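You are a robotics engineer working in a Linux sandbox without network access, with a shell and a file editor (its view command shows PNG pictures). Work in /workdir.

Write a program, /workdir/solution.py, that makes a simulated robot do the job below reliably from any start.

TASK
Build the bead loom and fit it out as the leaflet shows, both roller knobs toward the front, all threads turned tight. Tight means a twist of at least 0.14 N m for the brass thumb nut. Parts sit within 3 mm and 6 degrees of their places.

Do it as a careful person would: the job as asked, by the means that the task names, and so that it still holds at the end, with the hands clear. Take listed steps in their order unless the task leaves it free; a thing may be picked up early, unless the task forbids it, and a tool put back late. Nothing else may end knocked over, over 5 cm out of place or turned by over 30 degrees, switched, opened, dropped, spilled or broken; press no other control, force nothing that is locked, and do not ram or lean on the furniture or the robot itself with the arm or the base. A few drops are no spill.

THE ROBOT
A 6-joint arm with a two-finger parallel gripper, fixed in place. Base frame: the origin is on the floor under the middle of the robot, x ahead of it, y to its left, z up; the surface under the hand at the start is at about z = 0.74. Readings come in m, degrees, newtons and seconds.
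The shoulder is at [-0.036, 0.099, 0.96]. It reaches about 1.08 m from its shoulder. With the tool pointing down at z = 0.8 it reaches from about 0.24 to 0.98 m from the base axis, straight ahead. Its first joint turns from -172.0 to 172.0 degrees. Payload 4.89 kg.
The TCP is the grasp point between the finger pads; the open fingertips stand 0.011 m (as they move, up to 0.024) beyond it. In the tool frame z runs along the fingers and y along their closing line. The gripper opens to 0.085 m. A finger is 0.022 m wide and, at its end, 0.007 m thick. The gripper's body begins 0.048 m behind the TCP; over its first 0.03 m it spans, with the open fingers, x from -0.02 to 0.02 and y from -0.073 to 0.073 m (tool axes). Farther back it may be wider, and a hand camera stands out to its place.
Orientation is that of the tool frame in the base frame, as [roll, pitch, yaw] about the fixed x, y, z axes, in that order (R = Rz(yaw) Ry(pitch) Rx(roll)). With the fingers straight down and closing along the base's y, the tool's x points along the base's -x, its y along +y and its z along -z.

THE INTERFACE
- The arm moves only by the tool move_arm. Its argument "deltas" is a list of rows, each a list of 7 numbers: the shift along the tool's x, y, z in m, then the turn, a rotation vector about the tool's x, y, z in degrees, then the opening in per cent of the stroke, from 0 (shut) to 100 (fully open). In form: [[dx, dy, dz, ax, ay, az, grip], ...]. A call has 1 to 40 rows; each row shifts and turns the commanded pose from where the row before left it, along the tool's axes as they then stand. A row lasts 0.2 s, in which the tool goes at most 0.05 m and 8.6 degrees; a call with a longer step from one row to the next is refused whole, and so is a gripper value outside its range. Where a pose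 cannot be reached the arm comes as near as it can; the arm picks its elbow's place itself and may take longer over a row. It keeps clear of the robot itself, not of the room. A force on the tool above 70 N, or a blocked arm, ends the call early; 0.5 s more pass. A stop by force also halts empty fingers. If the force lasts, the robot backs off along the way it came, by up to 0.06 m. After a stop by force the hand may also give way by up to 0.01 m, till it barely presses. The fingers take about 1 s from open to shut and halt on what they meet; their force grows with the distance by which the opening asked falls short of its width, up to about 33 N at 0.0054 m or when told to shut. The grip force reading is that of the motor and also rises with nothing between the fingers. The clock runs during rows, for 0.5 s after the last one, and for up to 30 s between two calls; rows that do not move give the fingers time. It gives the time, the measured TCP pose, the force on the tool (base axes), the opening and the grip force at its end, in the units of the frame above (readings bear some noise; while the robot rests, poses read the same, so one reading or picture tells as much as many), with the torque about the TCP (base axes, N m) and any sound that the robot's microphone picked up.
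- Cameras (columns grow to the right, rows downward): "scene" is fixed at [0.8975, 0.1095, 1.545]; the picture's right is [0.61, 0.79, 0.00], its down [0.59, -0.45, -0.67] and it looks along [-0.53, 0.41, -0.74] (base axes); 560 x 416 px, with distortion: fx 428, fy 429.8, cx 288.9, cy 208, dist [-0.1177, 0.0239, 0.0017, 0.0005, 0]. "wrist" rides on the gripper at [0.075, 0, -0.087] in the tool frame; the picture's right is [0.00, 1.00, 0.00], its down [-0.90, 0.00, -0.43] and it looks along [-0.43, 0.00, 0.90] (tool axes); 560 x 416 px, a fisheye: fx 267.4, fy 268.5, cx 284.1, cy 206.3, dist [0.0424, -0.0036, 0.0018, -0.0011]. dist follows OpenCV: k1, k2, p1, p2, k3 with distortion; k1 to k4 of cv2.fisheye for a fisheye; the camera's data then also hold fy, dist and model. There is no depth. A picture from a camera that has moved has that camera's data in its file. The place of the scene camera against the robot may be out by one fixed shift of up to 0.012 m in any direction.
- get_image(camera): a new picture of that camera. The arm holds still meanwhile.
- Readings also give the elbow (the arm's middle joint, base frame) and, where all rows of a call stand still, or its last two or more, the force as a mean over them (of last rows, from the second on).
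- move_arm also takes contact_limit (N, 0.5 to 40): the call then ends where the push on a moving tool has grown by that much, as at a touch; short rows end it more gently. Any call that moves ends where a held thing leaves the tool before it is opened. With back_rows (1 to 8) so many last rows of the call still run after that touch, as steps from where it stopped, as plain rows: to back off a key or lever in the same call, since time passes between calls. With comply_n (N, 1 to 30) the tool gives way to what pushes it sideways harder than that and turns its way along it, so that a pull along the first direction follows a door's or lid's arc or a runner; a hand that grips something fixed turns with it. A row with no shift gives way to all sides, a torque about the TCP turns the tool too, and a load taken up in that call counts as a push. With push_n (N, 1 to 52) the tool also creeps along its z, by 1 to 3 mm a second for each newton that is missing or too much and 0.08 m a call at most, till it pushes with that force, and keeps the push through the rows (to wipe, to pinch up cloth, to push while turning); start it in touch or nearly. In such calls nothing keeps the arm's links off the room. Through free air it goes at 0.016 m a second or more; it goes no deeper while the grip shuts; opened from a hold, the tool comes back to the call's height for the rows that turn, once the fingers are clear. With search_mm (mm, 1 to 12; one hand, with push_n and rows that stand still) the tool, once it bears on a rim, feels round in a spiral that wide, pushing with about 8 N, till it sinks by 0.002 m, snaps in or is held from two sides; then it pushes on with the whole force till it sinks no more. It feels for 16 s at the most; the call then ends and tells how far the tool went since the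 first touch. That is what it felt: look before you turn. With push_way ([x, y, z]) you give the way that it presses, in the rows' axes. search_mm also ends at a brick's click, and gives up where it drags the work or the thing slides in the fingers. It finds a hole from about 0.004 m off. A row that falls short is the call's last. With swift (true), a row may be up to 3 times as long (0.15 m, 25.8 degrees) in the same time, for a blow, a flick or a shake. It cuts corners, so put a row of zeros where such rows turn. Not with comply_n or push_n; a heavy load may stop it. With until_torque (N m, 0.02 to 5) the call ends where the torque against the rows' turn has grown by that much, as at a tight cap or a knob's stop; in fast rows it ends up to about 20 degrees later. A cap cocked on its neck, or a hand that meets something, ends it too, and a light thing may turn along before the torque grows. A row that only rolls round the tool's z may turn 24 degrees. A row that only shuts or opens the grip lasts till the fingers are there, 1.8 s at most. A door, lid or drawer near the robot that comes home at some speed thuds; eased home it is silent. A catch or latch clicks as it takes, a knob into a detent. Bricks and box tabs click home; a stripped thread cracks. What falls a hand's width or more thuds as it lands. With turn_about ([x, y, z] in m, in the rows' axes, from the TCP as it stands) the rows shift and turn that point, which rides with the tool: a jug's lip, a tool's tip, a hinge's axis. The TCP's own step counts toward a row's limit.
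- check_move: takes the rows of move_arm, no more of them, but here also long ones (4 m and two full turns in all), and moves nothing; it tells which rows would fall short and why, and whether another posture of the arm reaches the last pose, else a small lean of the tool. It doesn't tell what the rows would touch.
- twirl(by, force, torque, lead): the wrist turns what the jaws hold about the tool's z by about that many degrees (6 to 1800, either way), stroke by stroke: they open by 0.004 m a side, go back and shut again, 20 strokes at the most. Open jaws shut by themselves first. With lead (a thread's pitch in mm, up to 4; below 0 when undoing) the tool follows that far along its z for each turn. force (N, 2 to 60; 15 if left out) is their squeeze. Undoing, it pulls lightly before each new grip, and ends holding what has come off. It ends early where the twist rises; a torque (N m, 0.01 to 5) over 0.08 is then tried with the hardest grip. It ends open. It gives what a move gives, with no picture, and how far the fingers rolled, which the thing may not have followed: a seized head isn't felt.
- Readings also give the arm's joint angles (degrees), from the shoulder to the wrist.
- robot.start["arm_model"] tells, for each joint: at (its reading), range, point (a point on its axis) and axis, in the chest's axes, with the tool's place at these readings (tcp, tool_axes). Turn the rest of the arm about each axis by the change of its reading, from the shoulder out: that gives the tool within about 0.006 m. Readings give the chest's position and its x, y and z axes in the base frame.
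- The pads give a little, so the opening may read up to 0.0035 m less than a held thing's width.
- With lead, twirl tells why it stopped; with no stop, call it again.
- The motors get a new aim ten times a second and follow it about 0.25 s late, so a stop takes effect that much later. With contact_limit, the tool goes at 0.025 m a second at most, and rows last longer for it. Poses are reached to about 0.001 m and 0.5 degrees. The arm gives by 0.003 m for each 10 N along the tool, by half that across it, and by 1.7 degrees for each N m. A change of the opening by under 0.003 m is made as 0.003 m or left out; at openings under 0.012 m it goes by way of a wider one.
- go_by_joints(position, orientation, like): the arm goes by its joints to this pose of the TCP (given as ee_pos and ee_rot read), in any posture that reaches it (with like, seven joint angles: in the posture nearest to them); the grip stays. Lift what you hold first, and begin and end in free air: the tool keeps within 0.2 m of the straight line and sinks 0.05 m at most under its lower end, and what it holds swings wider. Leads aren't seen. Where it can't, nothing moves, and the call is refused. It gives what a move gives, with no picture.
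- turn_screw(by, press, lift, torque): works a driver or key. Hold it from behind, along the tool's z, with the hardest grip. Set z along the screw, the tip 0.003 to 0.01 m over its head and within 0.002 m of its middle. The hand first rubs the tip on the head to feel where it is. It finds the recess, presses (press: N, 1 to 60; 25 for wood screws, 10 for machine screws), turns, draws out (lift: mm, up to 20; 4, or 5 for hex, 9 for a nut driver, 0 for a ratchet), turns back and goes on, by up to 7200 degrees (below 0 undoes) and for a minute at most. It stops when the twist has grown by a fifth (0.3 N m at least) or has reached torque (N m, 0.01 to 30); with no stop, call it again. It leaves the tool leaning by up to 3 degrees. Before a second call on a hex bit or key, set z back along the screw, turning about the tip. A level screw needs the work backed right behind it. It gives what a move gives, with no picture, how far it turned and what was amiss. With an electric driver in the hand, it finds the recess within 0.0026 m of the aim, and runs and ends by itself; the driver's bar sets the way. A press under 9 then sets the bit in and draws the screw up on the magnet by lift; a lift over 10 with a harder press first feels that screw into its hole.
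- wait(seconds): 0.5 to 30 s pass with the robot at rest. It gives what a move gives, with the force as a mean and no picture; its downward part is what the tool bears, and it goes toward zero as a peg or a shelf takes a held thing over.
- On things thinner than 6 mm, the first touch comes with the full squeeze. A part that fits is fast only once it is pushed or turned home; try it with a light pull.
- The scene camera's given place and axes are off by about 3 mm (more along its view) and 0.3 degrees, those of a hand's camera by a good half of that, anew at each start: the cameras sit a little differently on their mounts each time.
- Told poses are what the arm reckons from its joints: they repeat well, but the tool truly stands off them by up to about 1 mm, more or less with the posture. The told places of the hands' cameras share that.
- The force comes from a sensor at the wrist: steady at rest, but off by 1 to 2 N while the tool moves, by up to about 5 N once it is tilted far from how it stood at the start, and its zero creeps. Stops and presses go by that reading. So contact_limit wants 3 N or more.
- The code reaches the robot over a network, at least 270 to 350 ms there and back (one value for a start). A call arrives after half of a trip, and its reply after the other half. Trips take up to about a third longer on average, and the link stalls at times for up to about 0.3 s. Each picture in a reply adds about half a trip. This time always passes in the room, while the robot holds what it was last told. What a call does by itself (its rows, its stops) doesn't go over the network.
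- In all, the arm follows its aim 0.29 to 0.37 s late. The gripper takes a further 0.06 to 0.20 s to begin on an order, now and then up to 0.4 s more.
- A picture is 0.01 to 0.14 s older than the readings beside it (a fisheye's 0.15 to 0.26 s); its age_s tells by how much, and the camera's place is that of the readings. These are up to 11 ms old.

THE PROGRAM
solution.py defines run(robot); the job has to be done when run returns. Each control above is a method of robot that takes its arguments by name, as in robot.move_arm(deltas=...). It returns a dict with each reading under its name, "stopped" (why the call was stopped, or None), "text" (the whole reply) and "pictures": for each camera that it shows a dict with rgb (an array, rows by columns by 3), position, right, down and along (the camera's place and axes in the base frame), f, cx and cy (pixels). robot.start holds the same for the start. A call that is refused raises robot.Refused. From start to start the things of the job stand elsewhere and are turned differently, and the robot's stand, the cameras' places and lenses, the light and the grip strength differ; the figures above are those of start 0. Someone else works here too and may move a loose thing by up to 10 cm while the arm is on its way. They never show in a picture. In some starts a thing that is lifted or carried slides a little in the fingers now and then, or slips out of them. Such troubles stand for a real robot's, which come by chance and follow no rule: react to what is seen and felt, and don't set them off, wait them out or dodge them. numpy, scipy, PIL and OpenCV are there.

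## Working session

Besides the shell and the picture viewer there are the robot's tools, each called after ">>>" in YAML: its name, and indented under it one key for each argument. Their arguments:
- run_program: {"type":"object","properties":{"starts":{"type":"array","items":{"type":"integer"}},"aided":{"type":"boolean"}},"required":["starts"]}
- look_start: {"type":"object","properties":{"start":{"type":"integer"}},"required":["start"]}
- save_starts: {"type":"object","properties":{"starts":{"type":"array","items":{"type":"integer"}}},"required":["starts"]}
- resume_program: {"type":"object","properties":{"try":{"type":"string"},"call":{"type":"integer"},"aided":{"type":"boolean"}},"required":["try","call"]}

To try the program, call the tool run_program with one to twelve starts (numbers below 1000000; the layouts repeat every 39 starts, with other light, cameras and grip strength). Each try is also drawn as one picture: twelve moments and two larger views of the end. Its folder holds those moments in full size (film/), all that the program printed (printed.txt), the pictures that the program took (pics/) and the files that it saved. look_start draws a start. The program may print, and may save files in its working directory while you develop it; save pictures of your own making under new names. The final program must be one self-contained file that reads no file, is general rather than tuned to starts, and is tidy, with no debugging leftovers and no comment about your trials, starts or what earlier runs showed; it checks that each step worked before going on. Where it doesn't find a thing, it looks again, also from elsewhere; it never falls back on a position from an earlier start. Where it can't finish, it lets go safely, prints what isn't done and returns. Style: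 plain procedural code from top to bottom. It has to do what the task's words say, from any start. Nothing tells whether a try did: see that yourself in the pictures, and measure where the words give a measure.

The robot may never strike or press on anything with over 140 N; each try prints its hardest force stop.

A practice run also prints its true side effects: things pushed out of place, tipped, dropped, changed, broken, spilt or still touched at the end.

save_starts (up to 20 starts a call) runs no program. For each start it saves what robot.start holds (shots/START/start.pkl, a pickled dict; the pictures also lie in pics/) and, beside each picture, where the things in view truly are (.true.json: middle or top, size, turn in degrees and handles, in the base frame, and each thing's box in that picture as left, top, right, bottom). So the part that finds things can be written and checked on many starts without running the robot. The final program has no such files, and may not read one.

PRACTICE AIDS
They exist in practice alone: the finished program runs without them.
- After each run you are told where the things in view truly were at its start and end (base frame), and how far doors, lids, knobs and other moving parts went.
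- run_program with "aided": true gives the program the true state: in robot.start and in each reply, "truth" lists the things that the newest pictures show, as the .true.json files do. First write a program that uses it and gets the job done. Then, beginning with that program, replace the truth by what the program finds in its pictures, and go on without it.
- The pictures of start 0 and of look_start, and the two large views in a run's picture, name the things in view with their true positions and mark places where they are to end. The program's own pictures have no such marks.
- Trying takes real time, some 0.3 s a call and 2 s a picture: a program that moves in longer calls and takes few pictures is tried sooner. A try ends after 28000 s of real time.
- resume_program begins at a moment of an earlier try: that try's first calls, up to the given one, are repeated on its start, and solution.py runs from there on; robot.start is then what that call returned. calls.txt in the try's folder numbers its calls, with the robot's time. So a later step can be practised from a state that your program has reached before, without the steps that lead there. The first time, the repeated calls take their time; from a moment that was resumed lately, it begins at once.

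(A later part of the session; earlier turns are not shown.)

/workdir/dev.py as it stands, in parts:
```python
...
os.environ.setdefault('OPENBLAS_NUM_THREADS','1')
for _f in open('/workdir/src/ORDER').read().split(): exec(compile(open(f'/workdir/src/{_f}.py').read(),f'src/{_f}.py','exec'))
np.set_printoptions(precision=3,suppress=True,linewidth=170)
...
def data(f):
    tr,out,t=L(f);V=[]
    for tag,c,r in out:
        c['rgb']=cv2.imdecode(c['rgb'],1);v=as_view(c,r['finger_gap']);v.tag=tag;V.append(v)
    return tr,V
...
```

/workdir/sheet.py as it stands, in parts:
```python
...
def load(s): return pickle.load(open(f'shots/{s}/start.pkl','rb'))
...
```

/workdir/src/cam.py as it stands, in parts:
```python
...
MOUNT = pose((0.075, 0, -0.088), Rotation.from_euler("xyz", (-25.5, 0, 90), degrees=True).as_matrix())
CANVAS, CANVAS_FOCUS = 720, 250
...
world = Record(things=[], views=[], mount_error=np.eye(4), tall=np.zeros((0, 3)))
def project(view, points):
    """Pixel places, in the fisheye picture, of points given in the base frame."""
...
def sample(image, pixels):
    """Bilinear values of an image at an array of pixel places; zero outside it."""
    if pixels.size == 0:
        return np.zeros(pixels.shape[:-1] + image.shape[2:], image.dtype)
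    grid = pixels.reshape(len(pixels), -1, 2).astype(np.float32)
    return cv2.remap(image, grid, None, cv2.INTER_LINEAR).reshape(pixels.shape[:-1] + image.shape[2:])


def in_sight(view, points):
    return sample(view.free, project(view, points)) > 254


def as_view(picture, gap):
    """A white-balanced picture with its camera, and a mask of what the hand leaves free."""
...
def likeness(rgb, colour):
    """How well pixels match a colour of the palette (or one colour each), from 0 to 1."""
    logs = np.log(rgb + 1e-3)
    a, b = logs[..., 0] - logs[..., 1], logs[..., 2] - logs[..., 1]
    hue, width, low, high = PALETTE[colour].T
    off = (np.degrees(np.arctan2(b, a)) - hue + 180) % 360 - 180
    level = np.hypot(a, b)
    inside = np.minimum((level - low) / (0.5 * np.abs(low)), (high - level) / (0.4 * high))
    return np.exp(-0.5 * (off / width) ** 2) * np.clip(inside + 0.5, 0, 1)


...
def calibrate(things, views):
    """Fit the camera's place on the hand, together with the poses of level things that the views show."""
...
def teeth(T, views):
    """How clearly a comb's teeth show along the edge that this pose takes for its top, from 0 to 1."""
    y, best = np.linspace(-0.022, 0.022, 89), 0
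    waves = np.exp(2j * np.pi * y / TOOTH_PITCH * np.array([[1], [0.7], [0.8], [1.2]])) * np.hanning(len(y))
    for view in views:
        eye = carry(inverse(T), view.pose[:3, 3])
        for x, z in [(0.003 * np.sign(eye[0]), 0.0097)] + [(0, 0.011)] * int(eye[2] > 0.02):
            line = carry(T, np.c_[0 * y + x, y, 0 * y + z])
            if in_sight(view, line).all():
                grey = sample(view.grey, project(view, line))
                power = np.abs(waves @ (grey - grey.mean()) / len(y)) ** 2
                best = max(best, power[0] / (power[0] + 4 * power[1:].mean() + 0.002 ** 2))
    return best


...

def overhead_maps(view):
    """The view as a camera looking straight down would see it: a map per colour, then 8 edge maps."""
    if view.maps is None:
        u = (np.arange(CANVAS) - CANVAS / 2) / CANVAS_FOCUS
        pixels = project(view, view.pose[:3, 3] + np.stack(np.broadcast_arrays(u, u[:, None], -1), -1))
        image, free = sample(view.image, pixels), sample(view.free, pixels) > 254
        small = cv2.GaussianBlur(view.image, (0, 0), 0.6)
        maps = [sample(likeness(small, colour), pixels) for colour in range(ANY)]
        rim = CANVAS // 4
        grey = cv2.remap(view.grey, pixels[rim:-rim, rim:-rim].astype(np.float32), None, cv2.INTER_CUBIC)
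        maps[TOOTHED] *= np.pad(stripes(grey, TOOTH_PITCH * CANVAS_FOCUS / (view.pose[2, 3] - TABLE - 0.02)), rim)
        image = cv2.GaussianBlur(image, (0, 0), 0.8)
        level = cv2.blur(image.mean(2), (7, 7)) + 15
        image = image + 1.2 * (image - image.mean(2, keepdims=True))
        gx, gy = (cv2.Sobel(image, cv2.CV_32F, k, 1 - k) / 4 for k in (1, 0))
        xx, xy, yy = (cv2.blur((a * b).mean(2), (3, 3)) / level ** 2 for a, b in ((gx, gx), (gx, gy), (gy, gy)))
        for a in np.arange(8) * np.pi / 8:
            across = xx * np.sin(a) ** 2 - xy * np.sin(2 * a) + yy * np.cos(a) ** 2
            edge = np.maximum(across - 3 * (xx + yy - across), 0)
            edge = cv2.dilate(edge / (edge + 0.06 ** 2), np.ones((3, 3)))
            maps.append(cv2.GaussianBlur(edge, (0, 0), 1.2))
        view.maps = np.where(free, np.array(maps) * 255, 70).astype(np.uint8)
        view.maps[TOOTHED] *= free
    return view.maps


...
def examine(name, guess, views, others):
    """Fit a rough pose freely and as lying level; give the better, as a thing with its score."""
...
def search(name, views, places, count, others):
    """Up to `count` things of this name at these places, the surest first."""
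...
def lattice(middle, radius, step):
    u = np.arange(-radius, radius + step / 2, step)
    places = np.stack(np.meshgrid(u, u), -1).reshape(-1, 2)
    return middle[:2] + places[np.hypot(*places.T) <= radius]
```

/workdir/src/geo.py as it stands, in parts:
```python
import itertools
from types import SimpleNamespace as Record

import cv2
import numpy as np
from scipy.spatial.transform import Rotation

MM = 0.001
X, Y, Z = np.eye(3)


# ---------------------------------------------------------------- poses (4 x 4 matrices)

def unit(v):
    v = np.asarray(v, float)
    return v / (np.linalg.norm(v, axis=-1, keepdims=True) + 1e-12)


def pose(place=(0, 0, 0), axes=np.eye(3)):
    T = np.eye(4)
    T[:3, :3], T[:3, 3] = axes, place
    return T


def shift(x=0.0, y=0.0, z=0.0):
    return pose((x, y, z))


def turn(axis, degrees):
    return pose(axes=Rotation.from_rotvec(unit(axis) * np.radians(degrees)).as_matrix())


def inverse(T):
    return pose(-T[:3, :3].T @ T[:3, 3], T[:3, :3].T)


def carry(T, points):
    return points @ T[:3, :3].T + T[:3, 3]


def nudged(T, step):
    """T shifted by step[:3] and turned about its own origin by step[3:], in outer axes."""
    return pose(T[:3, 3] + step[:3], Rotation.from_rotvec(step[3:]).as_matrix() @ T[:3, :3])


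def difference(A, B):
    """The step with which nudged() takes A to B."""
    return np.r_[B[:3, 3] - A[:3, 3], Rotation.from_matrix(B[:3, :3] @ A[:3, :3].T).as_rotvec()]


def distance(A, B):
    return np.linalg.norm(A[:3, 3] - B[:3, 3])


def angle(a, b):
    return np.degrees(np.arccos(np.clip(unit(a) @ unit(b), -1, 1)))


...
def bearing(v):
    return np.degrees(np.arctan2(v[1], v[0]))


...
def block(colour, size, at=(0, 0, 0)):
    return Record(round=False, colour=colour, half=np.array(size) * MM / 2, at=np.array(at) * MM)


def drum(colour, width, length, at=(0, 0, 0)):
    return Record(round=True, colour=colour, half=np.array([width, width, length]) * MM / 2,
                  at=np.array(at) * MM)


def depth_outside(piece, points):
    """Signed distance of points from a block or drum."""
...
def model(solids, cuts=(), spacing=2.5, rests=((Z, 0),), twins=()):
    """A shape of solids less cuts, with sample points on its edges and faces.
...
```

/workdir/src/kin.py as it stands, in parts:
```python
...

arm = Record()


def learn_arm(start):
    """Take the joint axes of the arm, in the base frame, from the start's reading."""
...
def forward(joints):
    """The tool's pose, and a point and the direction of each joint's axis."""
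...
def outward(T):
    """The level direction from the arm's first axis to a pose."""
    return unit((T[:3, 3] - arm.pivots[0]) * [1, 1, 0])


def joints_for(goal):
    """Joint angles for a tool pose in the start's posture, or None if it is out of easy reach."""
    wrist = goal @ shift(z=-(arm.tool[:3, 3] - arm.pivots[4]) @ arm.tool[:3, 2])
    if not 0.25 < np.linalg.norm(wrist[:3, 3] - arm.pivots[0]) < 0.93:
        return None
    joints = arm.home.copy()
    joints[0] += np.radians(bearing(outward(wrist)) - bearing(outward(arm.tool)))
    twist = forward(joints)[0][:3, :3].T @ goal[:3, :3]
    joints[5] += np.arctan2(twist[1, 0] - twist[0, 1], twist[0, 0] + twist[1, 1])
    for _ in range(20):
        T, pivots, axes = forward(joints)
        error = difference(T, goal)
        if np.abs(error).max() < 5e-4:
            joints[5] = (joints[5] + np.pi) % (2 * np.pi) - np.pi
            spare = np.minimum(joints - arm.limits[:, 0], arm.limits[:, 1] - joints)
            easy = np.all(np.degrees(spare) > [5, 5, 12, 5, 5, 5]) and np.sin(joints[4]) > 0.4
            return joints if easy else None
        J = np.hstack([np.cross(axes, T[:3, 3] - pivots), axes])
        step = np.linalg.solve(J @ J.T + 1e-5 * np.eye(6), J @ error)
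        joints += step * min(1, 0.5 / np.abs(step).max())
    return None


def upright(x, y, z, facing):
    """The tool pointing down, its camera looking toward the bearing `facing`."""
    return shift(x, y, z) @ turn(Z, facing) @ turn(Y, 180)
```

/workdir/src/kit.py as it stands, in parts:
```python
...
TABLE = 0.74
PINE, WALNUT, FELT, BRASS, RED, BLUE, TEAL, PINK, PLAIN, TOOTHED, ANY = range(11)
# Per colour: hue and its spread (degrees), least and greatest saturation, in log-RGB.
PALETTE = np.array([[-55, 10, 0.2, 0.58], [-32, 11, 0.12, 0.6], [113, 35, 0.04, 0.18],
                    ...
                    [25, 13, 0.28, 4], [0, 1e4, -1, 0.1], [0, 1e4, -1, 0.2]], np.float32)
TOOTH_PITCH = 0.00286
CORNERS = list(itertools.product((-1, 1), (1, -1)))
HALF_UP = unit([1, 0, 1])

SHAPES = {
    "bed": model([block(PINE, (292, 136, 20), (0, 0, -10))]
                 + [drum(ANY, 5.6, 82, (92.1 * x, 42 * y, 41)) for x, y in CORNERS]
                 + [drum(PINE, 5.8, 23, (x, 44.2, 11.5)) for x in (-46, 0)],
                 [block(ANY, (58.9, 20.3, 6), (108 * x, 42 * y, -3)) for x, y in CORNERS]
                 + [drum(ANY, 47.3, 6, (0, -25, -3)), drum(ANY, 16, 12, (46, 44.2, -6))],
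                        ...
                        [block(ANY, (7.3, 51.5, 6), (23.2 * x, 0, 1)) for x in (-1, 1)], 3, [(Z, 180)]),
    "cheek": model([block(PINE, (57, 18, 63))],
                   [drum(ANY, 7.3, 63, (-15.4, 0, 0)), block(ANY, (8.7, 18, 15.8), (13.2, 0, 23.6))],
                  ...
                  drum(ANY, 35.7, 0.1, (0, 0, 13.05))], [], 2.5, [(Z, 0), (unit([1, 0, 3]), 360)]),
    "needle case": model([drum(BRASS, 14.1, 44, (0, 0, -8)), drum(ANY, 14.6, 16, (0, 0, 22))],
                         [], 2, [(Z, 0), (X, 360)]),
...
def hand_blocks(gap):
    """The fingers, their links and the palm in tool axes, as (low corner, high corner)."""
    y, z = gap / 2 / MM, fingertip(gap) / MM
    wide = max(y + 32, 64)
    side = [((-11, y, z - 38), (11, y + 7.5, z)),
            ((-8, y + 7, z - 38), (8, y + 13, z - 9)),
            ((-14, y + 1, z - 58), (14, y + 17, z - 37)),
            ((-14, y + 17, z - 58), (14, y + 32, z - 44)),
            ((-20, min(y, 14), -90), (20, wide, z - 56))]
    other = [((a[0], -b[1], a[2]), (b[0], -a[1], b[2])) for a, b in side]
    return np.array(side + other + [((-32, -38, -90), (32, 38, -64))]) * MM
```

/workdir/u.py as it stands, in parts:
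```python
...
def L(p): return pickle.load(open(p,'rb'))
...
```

View /workdir/v/a.png

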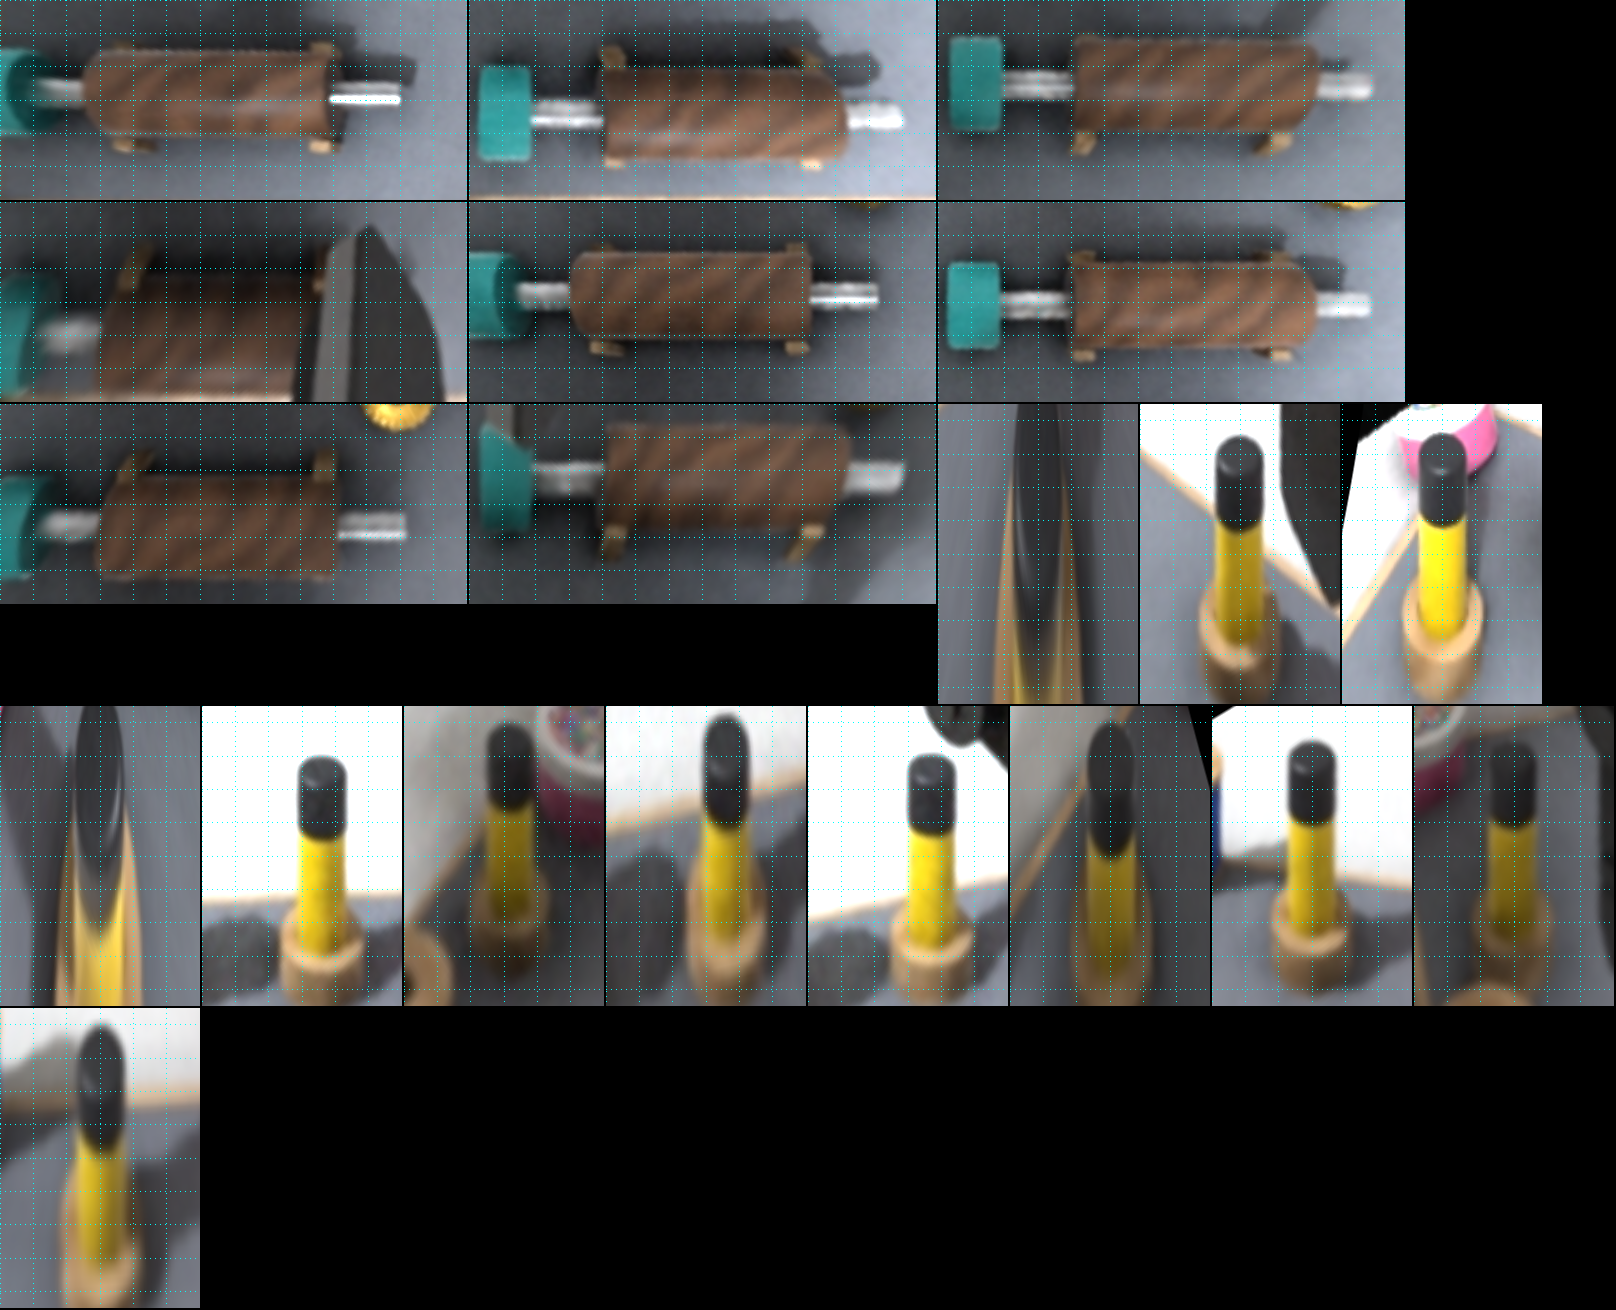

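```bash
cd /workdir; python3 - <<'E'
s=open('src/geo.py').read()
s=s.replace("from types import SimpleNamespace as Record\n","")
s=s.replace('''X, Y, Z = np.eye(3)

''','''X, Y, Z = np.eye(3)


class Record:
    """A bag of named values."""

    def __init__(self, **values):
        vars(self).update(values)


class Setback(Exception):
    """A step did not work out; the text says why."""

''')
open('src/geo.py','w').write(s)

s=open('src/kit.py').read()
s=s.replace("PLAIN, TOOTHED, ANY = range(11)","PLAIN, TOOTHED, BLACK, ANY = range(12)")
a=s.index("# Per colour");b=s.index("TOOTH_PITCH")
s=s[:a]+'''# Per colour: hue and its spread (degrees), least and greatest saturation (log-RGB), greatest brightness.
PALETTE = np.array([[-55, 10, 0.2, 0.58, 999], [-32, 11, 0.12, 0.6, 999], [113, 35, 0.04, 0.18, 999],
                    [-76, 10, 0.48, 4, 999], [-2, 12, 0.55, 4, 999], [120, 15, 0.3, 4, 999],
                    [180, 20, 0.3, 4, 999], [25, 13, 0.28, 4, 999], [0, 1e4, -1, 0.1, 999],
                    [0, 1e4, -1, 0.2, 999], [0, 1e4, -1, 0.2, 80]], np.float32)
'''+s[b:]
s=s.replace("drum(ANY, 14.6, 16, (0, 0, 22))","drum(BLACK, 14.6, 16, (0, 0, 22))")
s=s.replace('''    "cheek": model(''','''    "ring": model([drum(PINE, 24.5, 14, (0, 0, -23))], [drum(ANY, 16.5, 14, (0, 0, -23))]),
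    "chocks": model([block(PINE, (12, 4.5, 6), (-6, 14.5 * y, 29 * z)) for y, z in CORNERS]),
    "cheek": model(''')
s=s.replace('''    return np.array(side + other + [((-32, -38, -90), (32, 38, -64))]) * MM''','''    return np.array(side + other + [((-32, -38, -90), (32, 38, -64))]) * MM


WRIST_BLOCKS = np.array([((-44, -44, -230), (44, 44, -90)), ((30, -30, -140), (104, 30, -70))]) * MM''')
open('src/kit.py','w').write(s)

s=open('src/cam.py').read()
s=s.replace("hue, width, low, high = PALETTE[colour].T","hue, width, low, high, bright = PALETTE[colour].T")
s=s.replace('''    return np.exp(-0.5 * (off / width) ** 2) * np.clip(inside + 0.5, 0, 1)''','''    inside = np.minimum(inside, (bright - rgb[..., 1]) / 40)
    return np.exp(-0.5 * (off / width) ** 2) * np.clip(inside + 0.5, 0, 1)''')
open('src/cam.py','w').write(s)
E
python3 - <<'E'
import pickle,numpy as np
st=pickle.load(open('/workdir/shots/0/start.pkl','rb'))
print(st.keys());print(st['arm_model'])
for s in range(0,39,3):
    st=pickle.load(open(f'/workdir/shots/{s}/start.pkl','rb'));print(s,st['ee_pos'],st['ee_rot'],st['joint angles'],st['chest position'])
E
cat src/ORDER mk.sh; (python3 t2.py 5 8 13 > o1.txt 2>&1 & python3 t2.py 23 33 35 > o2.txt 2>&1; wait); cat o1.txt o2.txt | grep -o 'needle[^|]*'
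```

```text
dict_keys(['stopped', 'text', 'time', 'ee_pos', 'ee_rot', 'contact_force', 'torque', 'finger_gap', 'grip_force', 'joint angles', 'elbow', 'chest position', 'chest axes', 'pictures', 'arm_model'])
{'at': [43.91, 3.9, 0.0, 102.29, 106.03, 90.03, 43.91], 'range': [[-170.0, 170.0], [-95.0, 112.0], [0.0, 0.0], [2.0, 164.0], [-66.0, 273.0], [-170.0, 170.0], [-175.0, 175.0]], 'point': [[0.06, 0.0, 0.0], [-0.0357, 0.0994, 0.0], [-0.0357, 0.0994, 0.0], [0.076, 0.0251, 0.424], [0.3471, 0.2862, 0.3147], [0.2591, 0.3777, 0.3147], [0.3309, 0.4468, 0.2145]], 'axis': [[0.0, 0.0, 1.0], [-0.6936, 0.7204, 0.0], [0.0, 0.0, 0.0], [-0.6936, 0.7204, 0.0], [0.6936, -0.7204, 0.0], [-0.7204, -0.6936, 0.0027], [-0.0016, -0.0022, -1.0]], 'slides': [False, False, False, False, False, False, False], 'tcp': [0.3307, 0.4465, 0.0724], 'tool_axes': [[-1.0, -0.0001, 0.0016], [-0.0001, 1.0, -0.0022], [-0.0016, -0.0022, -1.0]]}
0 [0.3311, 0.4465, 1.0323] [-179.9, -0.1, -180.0] [43.9, 3.9, 0.0, 102.3, 106.0, 90.0, 43.9] [-0.0, -0.0001, 0.9601]
3 [0.2218, 0.3778, 1.0763] [180.0, 0.0, -180.0] [47.8, -13.6, 0.0, 111.6, 98.1, 90.0, 47.8] [0.0002, 0.0001, 0.96]
6 [0.2345, 0.3977, 1.0811] [180.0, 0.0, 180.0] [48.3, -10.2, 0.0, 108.2, 98.1, 90.0, 48.3] [0.0, -0.0001, 0.9602]
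9 [0.3218, 0.5235, 1.0703] [-180.0, 0.1, 180.0] [50.2, 11.3, 0.0, 88.2, 99.5, 90.0, 50.2] [0.0003, -0.0001, 0.9601]
12 [0.5524, 0.0939, 0.996] [-180.0, 0.0, -180.0] [-4.7, 2.6, 0.0, 109.3, 111.9, 90.0, -4.7] [-0.0, 0.0001, 0.9599]
15 [0.2282, 0.3682, 1.0724] [-179.9, 0.0, 180.0] [46.2, -14.4, 0.0, 112.8, 98.3, 90.1, 46.2] [0.0, -0.0001, 0.9601]
18 [-0.1243, 0.5646, 1.0474] [180.0, 0.0, 179.9] [95.1, 13.0, 0.0, 89.4, 102.4, 90.0, 95.1] [-0.0001, 0.0002, 0.9601]
21 [0.5237, 0.3111, 1.083] [-180.0, 0.1, -180.0] [20.0, 7.3, 0.0, 91.0, 98.4, 90.0, 20.0] [-0.0, -0.0, 0.96]
24 [0.4229, 0.4147, 0.9901] [-180.0, 0.0, -179.9] [34.8, 9.6, 0.0, 102.4, 112.0, 90.0, 34.7] [-0.0001, -0.0002, 0.96]
27 [0.5703, -0.1986, 0.9933] [180.0, -0.1, -179.9] [-35.4, 9.0, 0.0, 102.6, 111.6, 90.0, -35.5] [-0.0002, -0.0001, 0.9602]
30 [0.3438, 0.2852, 1.0906] [180.0, -0.1, -180.0] [25.7, -15.1, 0.0, 110.6, 95.4, 90.0, 25.7] [0.0, 0.0, 0.9599]
33 [0.5429, 0.138, 1.0593] [-179.9, 0.1, 179.9] [0.5, 0.2, 0.0, 102.2, 102.4, 90.1, 0.6] [-0.0, -0.0001, 0.96]
36 [0.6142, 0.0573, 1.0557] [180.0, 0.0, -180.0] [-8.0, 7.8, 0.0, 94.5, 102.2, 90.0, -8.1] [-0.0002, -0.0001, 0.9599]
geo kit cam kin
#!/bin/bash
cat base.py $1 > solution.py
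needle case 0.44 d1.0 (0.28) 
needle case 0.53 d0.8 (0.39) 
needle case 0.46 d1.3 (0.32) 
needle case 0.54 d2.0 (0.39) 
needle case 0.56 d0.4 (0.35) 
needle case 0.48 d1.1 (0.31) 
```

```bash
cd /workdir; python3 - <<'E'
s=open('src/kin.py').read()
s=s.replace('''            easy = np.all(np.degrees(spare) > [5, 5, 12, 5, 5, 5]) and np.sin(joints[4]) > 0.4
            return joints if easy else None''','''            easy = np.all(np.degrees(spare) > [5, 5, 12, 5, 5, 5]) and np.sin(joints[4]) > 0.4
            easy &= np.degrees(joints[1]) > np.interp(np.degrees(joints[0]), *ELBOW_CLEAR)
            easy &= np.linalg.norm((goal[:3, 3] - arm.pivots[0])[:2]) > 0.275
            return joints if easy else None''')
s=s.replace('''arm = Record()
''','''# Against the first joint's angle: the least angle of the second at which the elbow clears the mast.
ELBOW_CLEAR = [0, 40, 75, 90, 110, 120], [-25, -16, -12, -7, 0, 12]

arm = Record(grip=100, held=None)
''')
open('src/kin.py','w').write(s)
s=open('src/cam.py').read()
s=s.replace('''def overhead_maps(view):
    """The view as a camera looking straight down would see it: a map per colour, then 8 edge maps."""
    if view.maps is None:
        u = (np.arange(CANVAS) - CANVAS / 2) / CANVAS_FOCUS
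        pixels = project(view, view.pose[:3, 3] + np.stack(np.broadcast_arrays(u, u[:, None], -1), -1))
''','''def overhead_pixels(view):
    """For each pixel of a camera in the same place that looks straight down, the view's pixel."""
    u = (np.arange(CANVAS) - CANVAS / 2) / CANVAS_FOCUS
    return project(view, view.pose[:3, 3] + np.stack(np.broadcast_arrays(u, u[:, None], -1), -1))


def overhead_maps(view):
    """The view as seen straight down: a map per colour, then maps of edges in 8 directions."""
    if view.maps is None:
        pixels = overhead_pixels(view)
''')
open('src/cam.py','w').write(s)
E
cat > src/mot.py <<'E'


# ---------------------------------------------------------------- keeping clear

BOX = np.array(list(itertools.product((0, 1), repeat=3)))
CRUISE = 0.93


def ground(points):
    """The height of the table, or of the board on it, under each point."""
    heights = np.full(points.shape[:-1], TABLE)
    for thing in world.things:
        if thing.name in BOARDS:
            board = SHAPES[thing.name].solids[0]
            over = np.all(np.abs(carry(inverse(thing.pose), points)[..., :2]) < board.half[:2] + MM, -1)
            heights = np.maximum(heights, over * (thing.pose[2, 3] + board.at[2] + board.half[2]))
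    return heights


def obstacles(without=None):
    """Points on all that is known to stand on the table."""
    points = [world.tall]
    for thing in world.things:
        if thing is not without and thing is not arm.held:
            shape = SHAPES[thing.name]
            points.append(carry(thing.pose, shape.edges if thing.name in BOARDS else shape.points))
    return np.vstack(points)


def room(T, blocks, points):
    """How far blocks, riding on the pose T, stay from the points and from the ground (0.02 at most)."""
    corners = carry(T, (blocks[:, :1] + BOX * (blocks[:, 1:] - blocks[:, :1])).reshape(-1, 3))
    near = np.all((points > corners.min(0) - 0.02) & (points < corners.max(0) + 0.02), 1)
    local = carry(inverse(T), points[near])
    least = min(0.02, np.min(corners[:, 2] - ground(corners)))
    for low, high in blocks:
        least = min(least, np.maximum(low - local, local - high).max(1).min(initial=1))
    return least


def hand_room(T, gap, points):
    return min(room(T, hand_blocks(gap), points), room(T, WRIST_BLOCKS, points) - 0.005)


def posture(T):
    """Joint angles for a tool pose if the arm's links clear table, walls and leaflet there, else None."""
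    joints = joints_for(T)
    if joints is None:
        return None
    pivots = forward(joints)[1]
    wrist = carry(T, -0.24 * Z)
    links = np.vstack([np.linspace(a, b, 6) for a, b in zip(pivots[2:5], [*pivots[3:5], wrist])])
    if links[:, 2].min() < TABLE + 0.14 or cdist(links, world.tall).min(initial=1) < 0.08:
        return None
    if T[2, 2] > -0.95 and cv2.pointPolygonTest(world.fence, tuple(wrist[:2]), True) < -0.13:
        return None
    return joints


def within_reach(T):
    """The pose, shifted toward the middle of the arm's reach as far as is needed; or None."""
    way = outward(T) * np.sign(0.6 - np.linalg.norm(T[:2, 3]))
    for step in np.arange(0, 0.2, 0.02):
        if posture(pose(step * way) @ T) is not None:
            return pose(step * way) @ T
    return None


def between(A, B, pace, degrees):
    """Even steps from A to B, with B but without A."""
    step = difference(A, B)
    n = int(max(np.linalg.norm(step[:3]) / pace, np.degrees(np.linalg.norm(step[3:])) / degrees)) + 1
    return [nudged(A, step * k / n) for k in range(1, n + 1)]


def crossing(A, B, bow):
    """Poses from A to B that turn as the joints would, on a straight line or bowed like their arc."""
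    first, last = joints_for(A), joints_for(B)
    if first is None or last is None:
        return [B]
    poses = []
    for t in np.linspace(0, 1, int(np.abs(last - first).max() / 0.3) + 2)[1:-1]:
        T, straight = forward(first + t * (last - first))[0], A[:3, 3] + t * (B[:3, 3] - A[:3, 3])
        poses.append(pose(straight + bow * (T[:3, 3] - straight) * [1, 1, 0], T[:3, :3]))
    return poses + [B]


def passable(path, points):
    """Whether the arm can follow these poses, from where it is, without touching anything."""
    blocks = [hand_blocks(arm.gap), hand_blocks(arm.grip * STROKE / 100), WRIST_BLOCKS]
    if arm.held:
        load = carry(arm.hold, SHAPES[arm.held.name].points)
        blocks.append([(load.min(0), load.max(0))])
    blocks, joints = np.vstack(blocks), arm.joints
    for A, B in zip([arm.pose] + path, path):
        for T in between(A, B, 0.03, 20):
            before, joints = joints, posture(T)
            if joints is None or abs(joints[5] - before[5]) > 2:
                return False
            at_end = min(np.linalg.norm(T[:2, 3] - end[:2, 3]) for end in (arm.pose, path[-1])) < 0.003
            if room(T, blocks, points) < (0.001 if at_end else 0.012):
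                return False
    return True


def route(goal):
    """Poses that lead to the goal through free air, or None."""
    points = obstacles()
    low = not arm.held and min(arm.pose[2, 3], goal[2, 3]) > 0.84
    for height in [0] * int(low) + [CRUISE, 0.89, 1.0, 1.1]:
        A, B = (within_reach(shift(z=max(0, height - T[2, 3])) @ T) for T in (arm.pose, goal))
        if A is not None and B is not None:
            for bow in (0.5, 0, 1, -0.5):
                path = [A] + crossing(A, B, bow) + [goal]
                if passable(path, points):
                    return path
    return None


# ---------------------------------------------------------------- moving

def note(reply):
    """Take over the readings of a reply."""
    arm.pose = pose(reply["ee_pos"], Rotation.from_euler("xyz", reply["ee_rot"], degrees=True).as_matrix())
    arm.joints = np.radians(reply["joint angles"])[arm.used]
    arm.gap = reply["finger_gap"]
    arm.time = reply["time"]  # dev
    return reply


def rows_along(path, pace):
    rows, here = [], arm.pose
    for goal in path:
        for T in between(here, goal, pace, 8):
            step = difference(np.eye(4), inverse(here) @ T)
            rows.append([*step[:3].tolist(), *np.degrees(step[3:]).tolist(), float(arm.grip)])
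            here = T
    return rows


def move(*path, pace=0.045, **options):
    """Go through these poses on straight lines; give the last reply."""
    rows = rows_along(path, pace)
    for first in range(0, len(rows), 40):
        reply = note(arm.robot.move_arm(deltas=rows[first:first + 40], **options))
        if reply["stopped"]:
            log("   stopped:", reply["stopped"][:70], reply["contact_force"])  # dev
            break
    return reply


def travel(goal):
    """Go to a pose through free air."""
    path = route(goal)
    if path is None:
        raise Setback("there is no free way for the arm")
    reply = move(*path)
    if reply["stopped"] or distance(arm.pose, goal) > 0.005:
        log("   short:", reply["text"][:200], goal[:3, 3], np.degrees(joints_for(goal)))  # dev
        raise Setback("the arm did not arrive")


def set_jaws(gap):
    """Open or shut the fingers where they are."""
    arm.grip = min(100, 100 * gap / STROKE)
    note(arm.robot.move_arm(deltas=[[0, 0, 0, 0, 0, 0, float(arm.grip)]]))
E
cat > src/look.py <<'E'


# ---------------------------------------------------------------- looking round

def snap():
    """A view from where the hand is; its pose is also the finest reading of the tool's."""
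    view = as_view(arm.robot.get_image(camera="wrist")["pictures"]["wrist"], arm.gap)
    arm.pose = view.tool
    record(view)  # dev
    return view


def look_from(tools):
    """Views from those of these tool poses that the arm can get to, the nearest first."""
    views, arm.grip = [], 100
    left = [(T, joints_for(T)) for T in tools if T is not None]
    while left:
        efforts = [np.linalg.norm((joints - arm.joints) * [3, 3, 3, 1, 1, 1]) for _, joints in left]
        try:
            travel(left.pop(int(np.argmin(efforts)))[0])
            views.append(snap())
        except Setback as setback:
            print("A view was left out:", setback)
    return views


def look_round(place, height, count):
    """Views from evenly spread sides, with the hand over a place."""
    first = bearing(outward(pose(place))) + 90 / count
    return look_from([within_reach(upright(*place[:2], height, first + 360 * k / count)) for k in range(count)])


def look_over(places, height, times):
    """Views from this height that show each of the places (x, y, z) so often, from different sides."""
    step = max(0.03, np.ptp(places[:, :2], axis=0).max() / 16)
    spots = lattice((places.min(0) + places.max(0)) / 2, np.ptp(places[:, :2], axis=0).max() / 2 + 0.24, step)
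    spots = spots[cdist(spots, places[:, :2]).min(1) < 0.24]
    tools = np.array([upright(0, 0, height, facing) for facing in range(0, 360, 30)])
    tools = np.vstack([shift(*spot) @ tools for spot in spots])
    eyes = tools @ MOUNT
    rays = places - eyes[:, None, :3, 3]
    local = unit(rays @ eyes[:, :3, :3])
    worth = in_sight(world.sample_view, carry(world.sample_view.pose, local)) * local[..., 2] * unit(rays)[..., 2] ** 2
    rays, wanted, chosen, points = unit(rays), np.full(len(places), 0.55 * times), [], obstacles()
    gains = np.minimum(worth, wanted).sum(1)
    while gains.max() > 0.02 * len(places) * min(1, 100 / len(places)):
        best = gains.argmax()
        if posture(tools[best]) is None or hand_room(tools[best], STROKE, points) < 0.015:
            gains[best] = worth[best] = 0
            continue
        chosen.append(tools[best])
        wanted = np.maximum(wanted - np.minimum(worth[best], 0.6), 0)
        apart = np.linalg.norm(rays - rays[best], axis=2) / 0.6
        worth = worth * np.where(worth[best] > 0, np.minimum(apart, 1), 1)
        gains = np.minimum(worth, wanted).sum(1)
    return look_from(chosen)


def raised_points(views):
    """Points well above the table, from features that two of the views share."""
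    sift, features, points = cv2.SIFT_create(contrastThreshold=0.02), [], []
    for view in views:
        pixels = overhead_pixels(view)
        grey = np.clip(sample(view.image[..., 1], pixels), 0, 255).astype(np.uint8)
        keys, codes = sift.detectAndCompute(grey, cv2.erode(sample(view.free, pixels), np.ones((9, 9))))
        rays = unit(np.c_[(np.array([k.pt for k in keys]) - CANVAS / 2) / CANVAS_FOCUS, -np.ones(len(keys))])
        features.append((view.pose[:3, 3], rays, codes))
    for (p, rays_p, codes_p), (q, rays_q, codes_q) in itertools.combinations(features, 2):
        for match, second in cv2.BFMatcher().knnMatch(codes_p, codes_q, k=2):
            a, b = rays_p[match.queryIdx], rays_q[match.trainIdx]
            if match.distance < 0.8 * second.distance and angle(a, b) > 4:
                s, t, miss = np.linalg.solve(np.c_[a, -b, unit(np.cross(a, b))], q - p)
                if abs(miss) < 0.003 and TABLE + 0.025 < (p + s * a)[2] < 1.1:
                    points.append(p + s * a)
    points = np.reshape(points, (-1, 3))
    return points[np.sum(cdist(points, points) < 0.03, 1) > 4]


def leaflet_sheet(points):
    """Points all over the standing A3 leaflet, with a margin, given some of its features; or None."""
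    points = points[points[:, 2] > TABLE + 0.05]
    best = points[:0]
    for a, b, c in np.random.default_rng(0).choice(points, (500, 3)) if len(points) else []:
        normal = unit(np.cross(b - a, c - a))
        on = points[np.abs((points - a) @ normal) < 0.006]
        if 0.1 < abs(normal[2]) < 0.8 and len(on) > len(best):
            best = on
    if len(best) < 25 or np.ptp(best[:, 2]) < 0.08:
        return None
    middle = best.mean(0)
    normal = np.linalg.svd(best - middle, full_matrices=False)[2][2]
    normal *= np.sign(normal[2])
    along = unit(np.cross(Z, normal))
    up = np.cross(normal, along)
    left, right = np.percentile((best - middle) @ along, [1, 99])
    foot = middle + up * (TABLE - middle[2]) / up[2] + 0.008 * normal
    return np.array([foot + u * along + v * up for v in np.arange(0, 0.32, 0.012)
                     for u in np.arange(min(left, right - 0.42) - 0.01, max(right, left + 0.42) + 0.02, 0.012)])


def find_bed():
    """Find the bed from high up, first where the hand is and then from elsewhere."""
    views = []
    for place in [arm.pose[:3, 3]] + [carry(turn(Z, b), 0.6 * X) for b in (40, -20, 90, -60)]:
        views += look_round(place, HIGH, 3)
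        world.sample_view = views[0]
        beds = search("bed", views, lattice(0 * X, 1.0, 0.008), 1, [])
        log("bed", [(round(b.score, 2), b.pose[:3, 3]) for b in beds])  # dev
        if beds and beds[0].score > 0.45:
            return beds[0], views
    raise Setback("the bed was not found")


def survey_table():
    """Find bed, trays and leaflet, and learn how the camera sits on the hand."""
    bed, views = find_bed()
    world.things, world.bed, place = [bed], bed, bed.pose[:3, 3]
    for away in (0.0, 0.12, -0.12):
        views += look_round(place + away * outward(bed.pose), HIGH, 6)
        bed.pose = search("bed", views[-6:], lattice(place, 0.12, 0.008), 1, [])[0].pose
        calibrate([bed], views[-6:])
        for view in views:
            view.pose = view.told @ world.mount_error
        trays = [t for t in search("tray", views, lattice(place, 0.55, 0.008), 2, [bed]) if t.score > 0.25]
        raised = raised_points(views)
        sheet = leaflet_sheet(raised)
        log("trays", [round(t.score, 2) for t in trays], "raised", len(raised), sheet is None or len(sheet))  # dev
        if len(trays) == 2 and sheet is not None:
            break
    else:
        raise Setback("the trays or the leaflet were not found")
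    world.things += trays
    world.tall, world.raised = sheet, raised
    corners = np.vstack([carry(t.pose, SHAPES[t.name].edges) for t in world.things] + [0 * X])
    world.fence = cv2.convexHull(corners[:, :2].astype(np.float32))
    near = look_round(bed.pose[:3, 3], 0.91, 5)
    calibrate([bed], views[-6:] + near)
    bed.pose = examine("bed", bed.pose, near, []).pose
    log("mount", difference(np.eye(4), world.mount_error) * 1e3, bed.pose[:3, 3], bearing(bed.pose[:3, 0]))  # dev
    return near


def work_area(margin, step):
    """Places on the table within a margin of the bed and the trays, short of the leaflet."""
    places = lattice(world.bed.pose[:3, 3], 0.6 + margin, step)
    spots = np.c_[places, np.full(len(places), TABLE + 0.015)]
    boards = [depth_outside(SHAPES[t.name].solids[0], carry(inverse(t.pose), spots))
              for t in world.things if t.name in BOARDS]
    spots = spots[np.min(boards, 0) < margin]
    return spots[cKDTree(world.tall[:, :2]).query(spots[:, :2])[0] > 0.012]
E
python3 - <<'E'
import re
s=open('/workdir/src/geo.py').read()
s=s.replace("from scipy.spatial.transform import Rotation","from scipy.spatial import cKDTree\nfrom scipy.spatial.distance import cdist\nfrom scipy.spatial.transform import Rotation")
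open('/workdir/src/geo.py','w').write(s)
s=open('/workdir/src/kit.py').read()
s=s.replace("TOOTH_PITCH = 0.00286\n","TOOTH_PITCH = 0.00286\nBOARDS = (\"bed\", \"tray\", \"comb block\")\nSTROKE = 0.085\n")
open('/workdir/src/kit.py','w').write(s)
s=open('/workdir/src/mot.py').read()
s=s.replace("CRUISE = 0.93","CRUISE, HIGH = 0.93, 1.14")
open('/workdir/src/mot.py','w').write(s)
E
echo "geo kit cam kin mot look" > src/ORDER
cat > src/devlog.py <<'E'


import pickle as _pk, time as _tm
_shots, _t0, _log = [], _tm.time(), []
def log(*a):
    np.set_printoptions(precision=4, suppress=True, linewidth=200)
    line = f"[{getattr(arm, 'time', 0):6.1f} {_tm.time() - _t0:5.0f} #{getattr(getattr(arm, 'robot', None), 'n', 0)} p{len(_shots)}] " + " ".join(str(x) for x in a)
    if hasattr(arm, 'robot'):
        with open('log.txt', 'a') as f: f.write(line + "\n")
    else: print(line)
def record(view):
    _shots.append((arm.robot.last, arm.gap, getattr(arm, 'tag', '')))
class Counted:
    def __init__(self, robot):
        self.robot, self.n, self.Refused, self.start = robot, 0, robot.Refused, robot.start
    def __getattr__(self, name):
        def call(**k):
            self.n += 1
            r = getattr(self.robot, name)(**k)
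            if name == 'get_image':
                c = dict(r['pictures']['wrist']); c['rgb'] = cv2.imencode('.png', c['rgb'])[1]; self.last = c
            self.truth = r.get('truth', getattr(self, 'truth', None))
            return r
        return call
E
cat > e4.py <<'E'


def run(robot):
    arm.robot = Counted(robot)
    learn_arm(robot.start)
    note(robot.start)
    try:
        near = survey_table()
        arm.tag = 'survey'
        views = look_over(work_area(0.1, 0.04), 0.91, 3)
        log('survey', len(views))
    finally:
        world.sample_view = None
        _pk.dump((robot.start.get('truth'), _shots, world.mount_error, [(t.name, t.pose) for t in world.things], world.tall, getattr(world, 'raised', None)), open('survey.pkl', 'wb'))
E
cat > mk.sh <<'E'
#!/bin/bash
cd /workdir; for f in $(cat src/ORDER) devlog; do cat src/$f.py; done > solution.py; [ -n "$1" ] && cat $1 >> solution.py; python3 -m py_compile solution.py
E
./mk.sh e4.py; sed -i "s/for _f in open('\/workdir\/src\/ORDER').read().split():/for _f in open('\/workdir\/src\/ORDER').read().split()+['devlog']:/" dev.py
cat > t8.py <<'E'
from dev import *
for s in (5,8,13,23,33,35):
    world.mount_error,bed=L(f'runs/006_start{s}/cal.pkl')
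    tr,V=data(f'runs/006_start{s}/data.pkl');t0=time.time()
    r=raised_points([v for v in V if v.tag in('high','start')]);sh=leaflet_sheet(r)
    print(s,len(r),None if sh is None else (len(sh),sh[0],sh[-1]),time.time()-t0)
E
python3 t8.py
```

```text
5 225 (1512, array([0.0851, 0.6652, 0.7441]), array([0.7629, 0.6997, 1.0131])) 0.693650484085083
8 315 (1107, array([0.1078, 0.5778, 0.7441]), array([0.5374, 0.8448, 1.0122])) 0.7083103656768799
13 459 (1350, array([0.5821, 0.4657, 0.744 ]), array([1.0088, 0.0323, 1.0146])) 0.5552964210510254
23 202 None 0.6690821647644043
33 479 (1404, array([-0.0131,  0.6259,  0.744 ]), array([0.614 , 0.6981, 1.0149])) 0.6780846118927002
35 405 (1107, array([0.0746, 0.5694, 0.7441]), array([0.5395, 0.768 , 1.0127])) 0.6828052997589111
```

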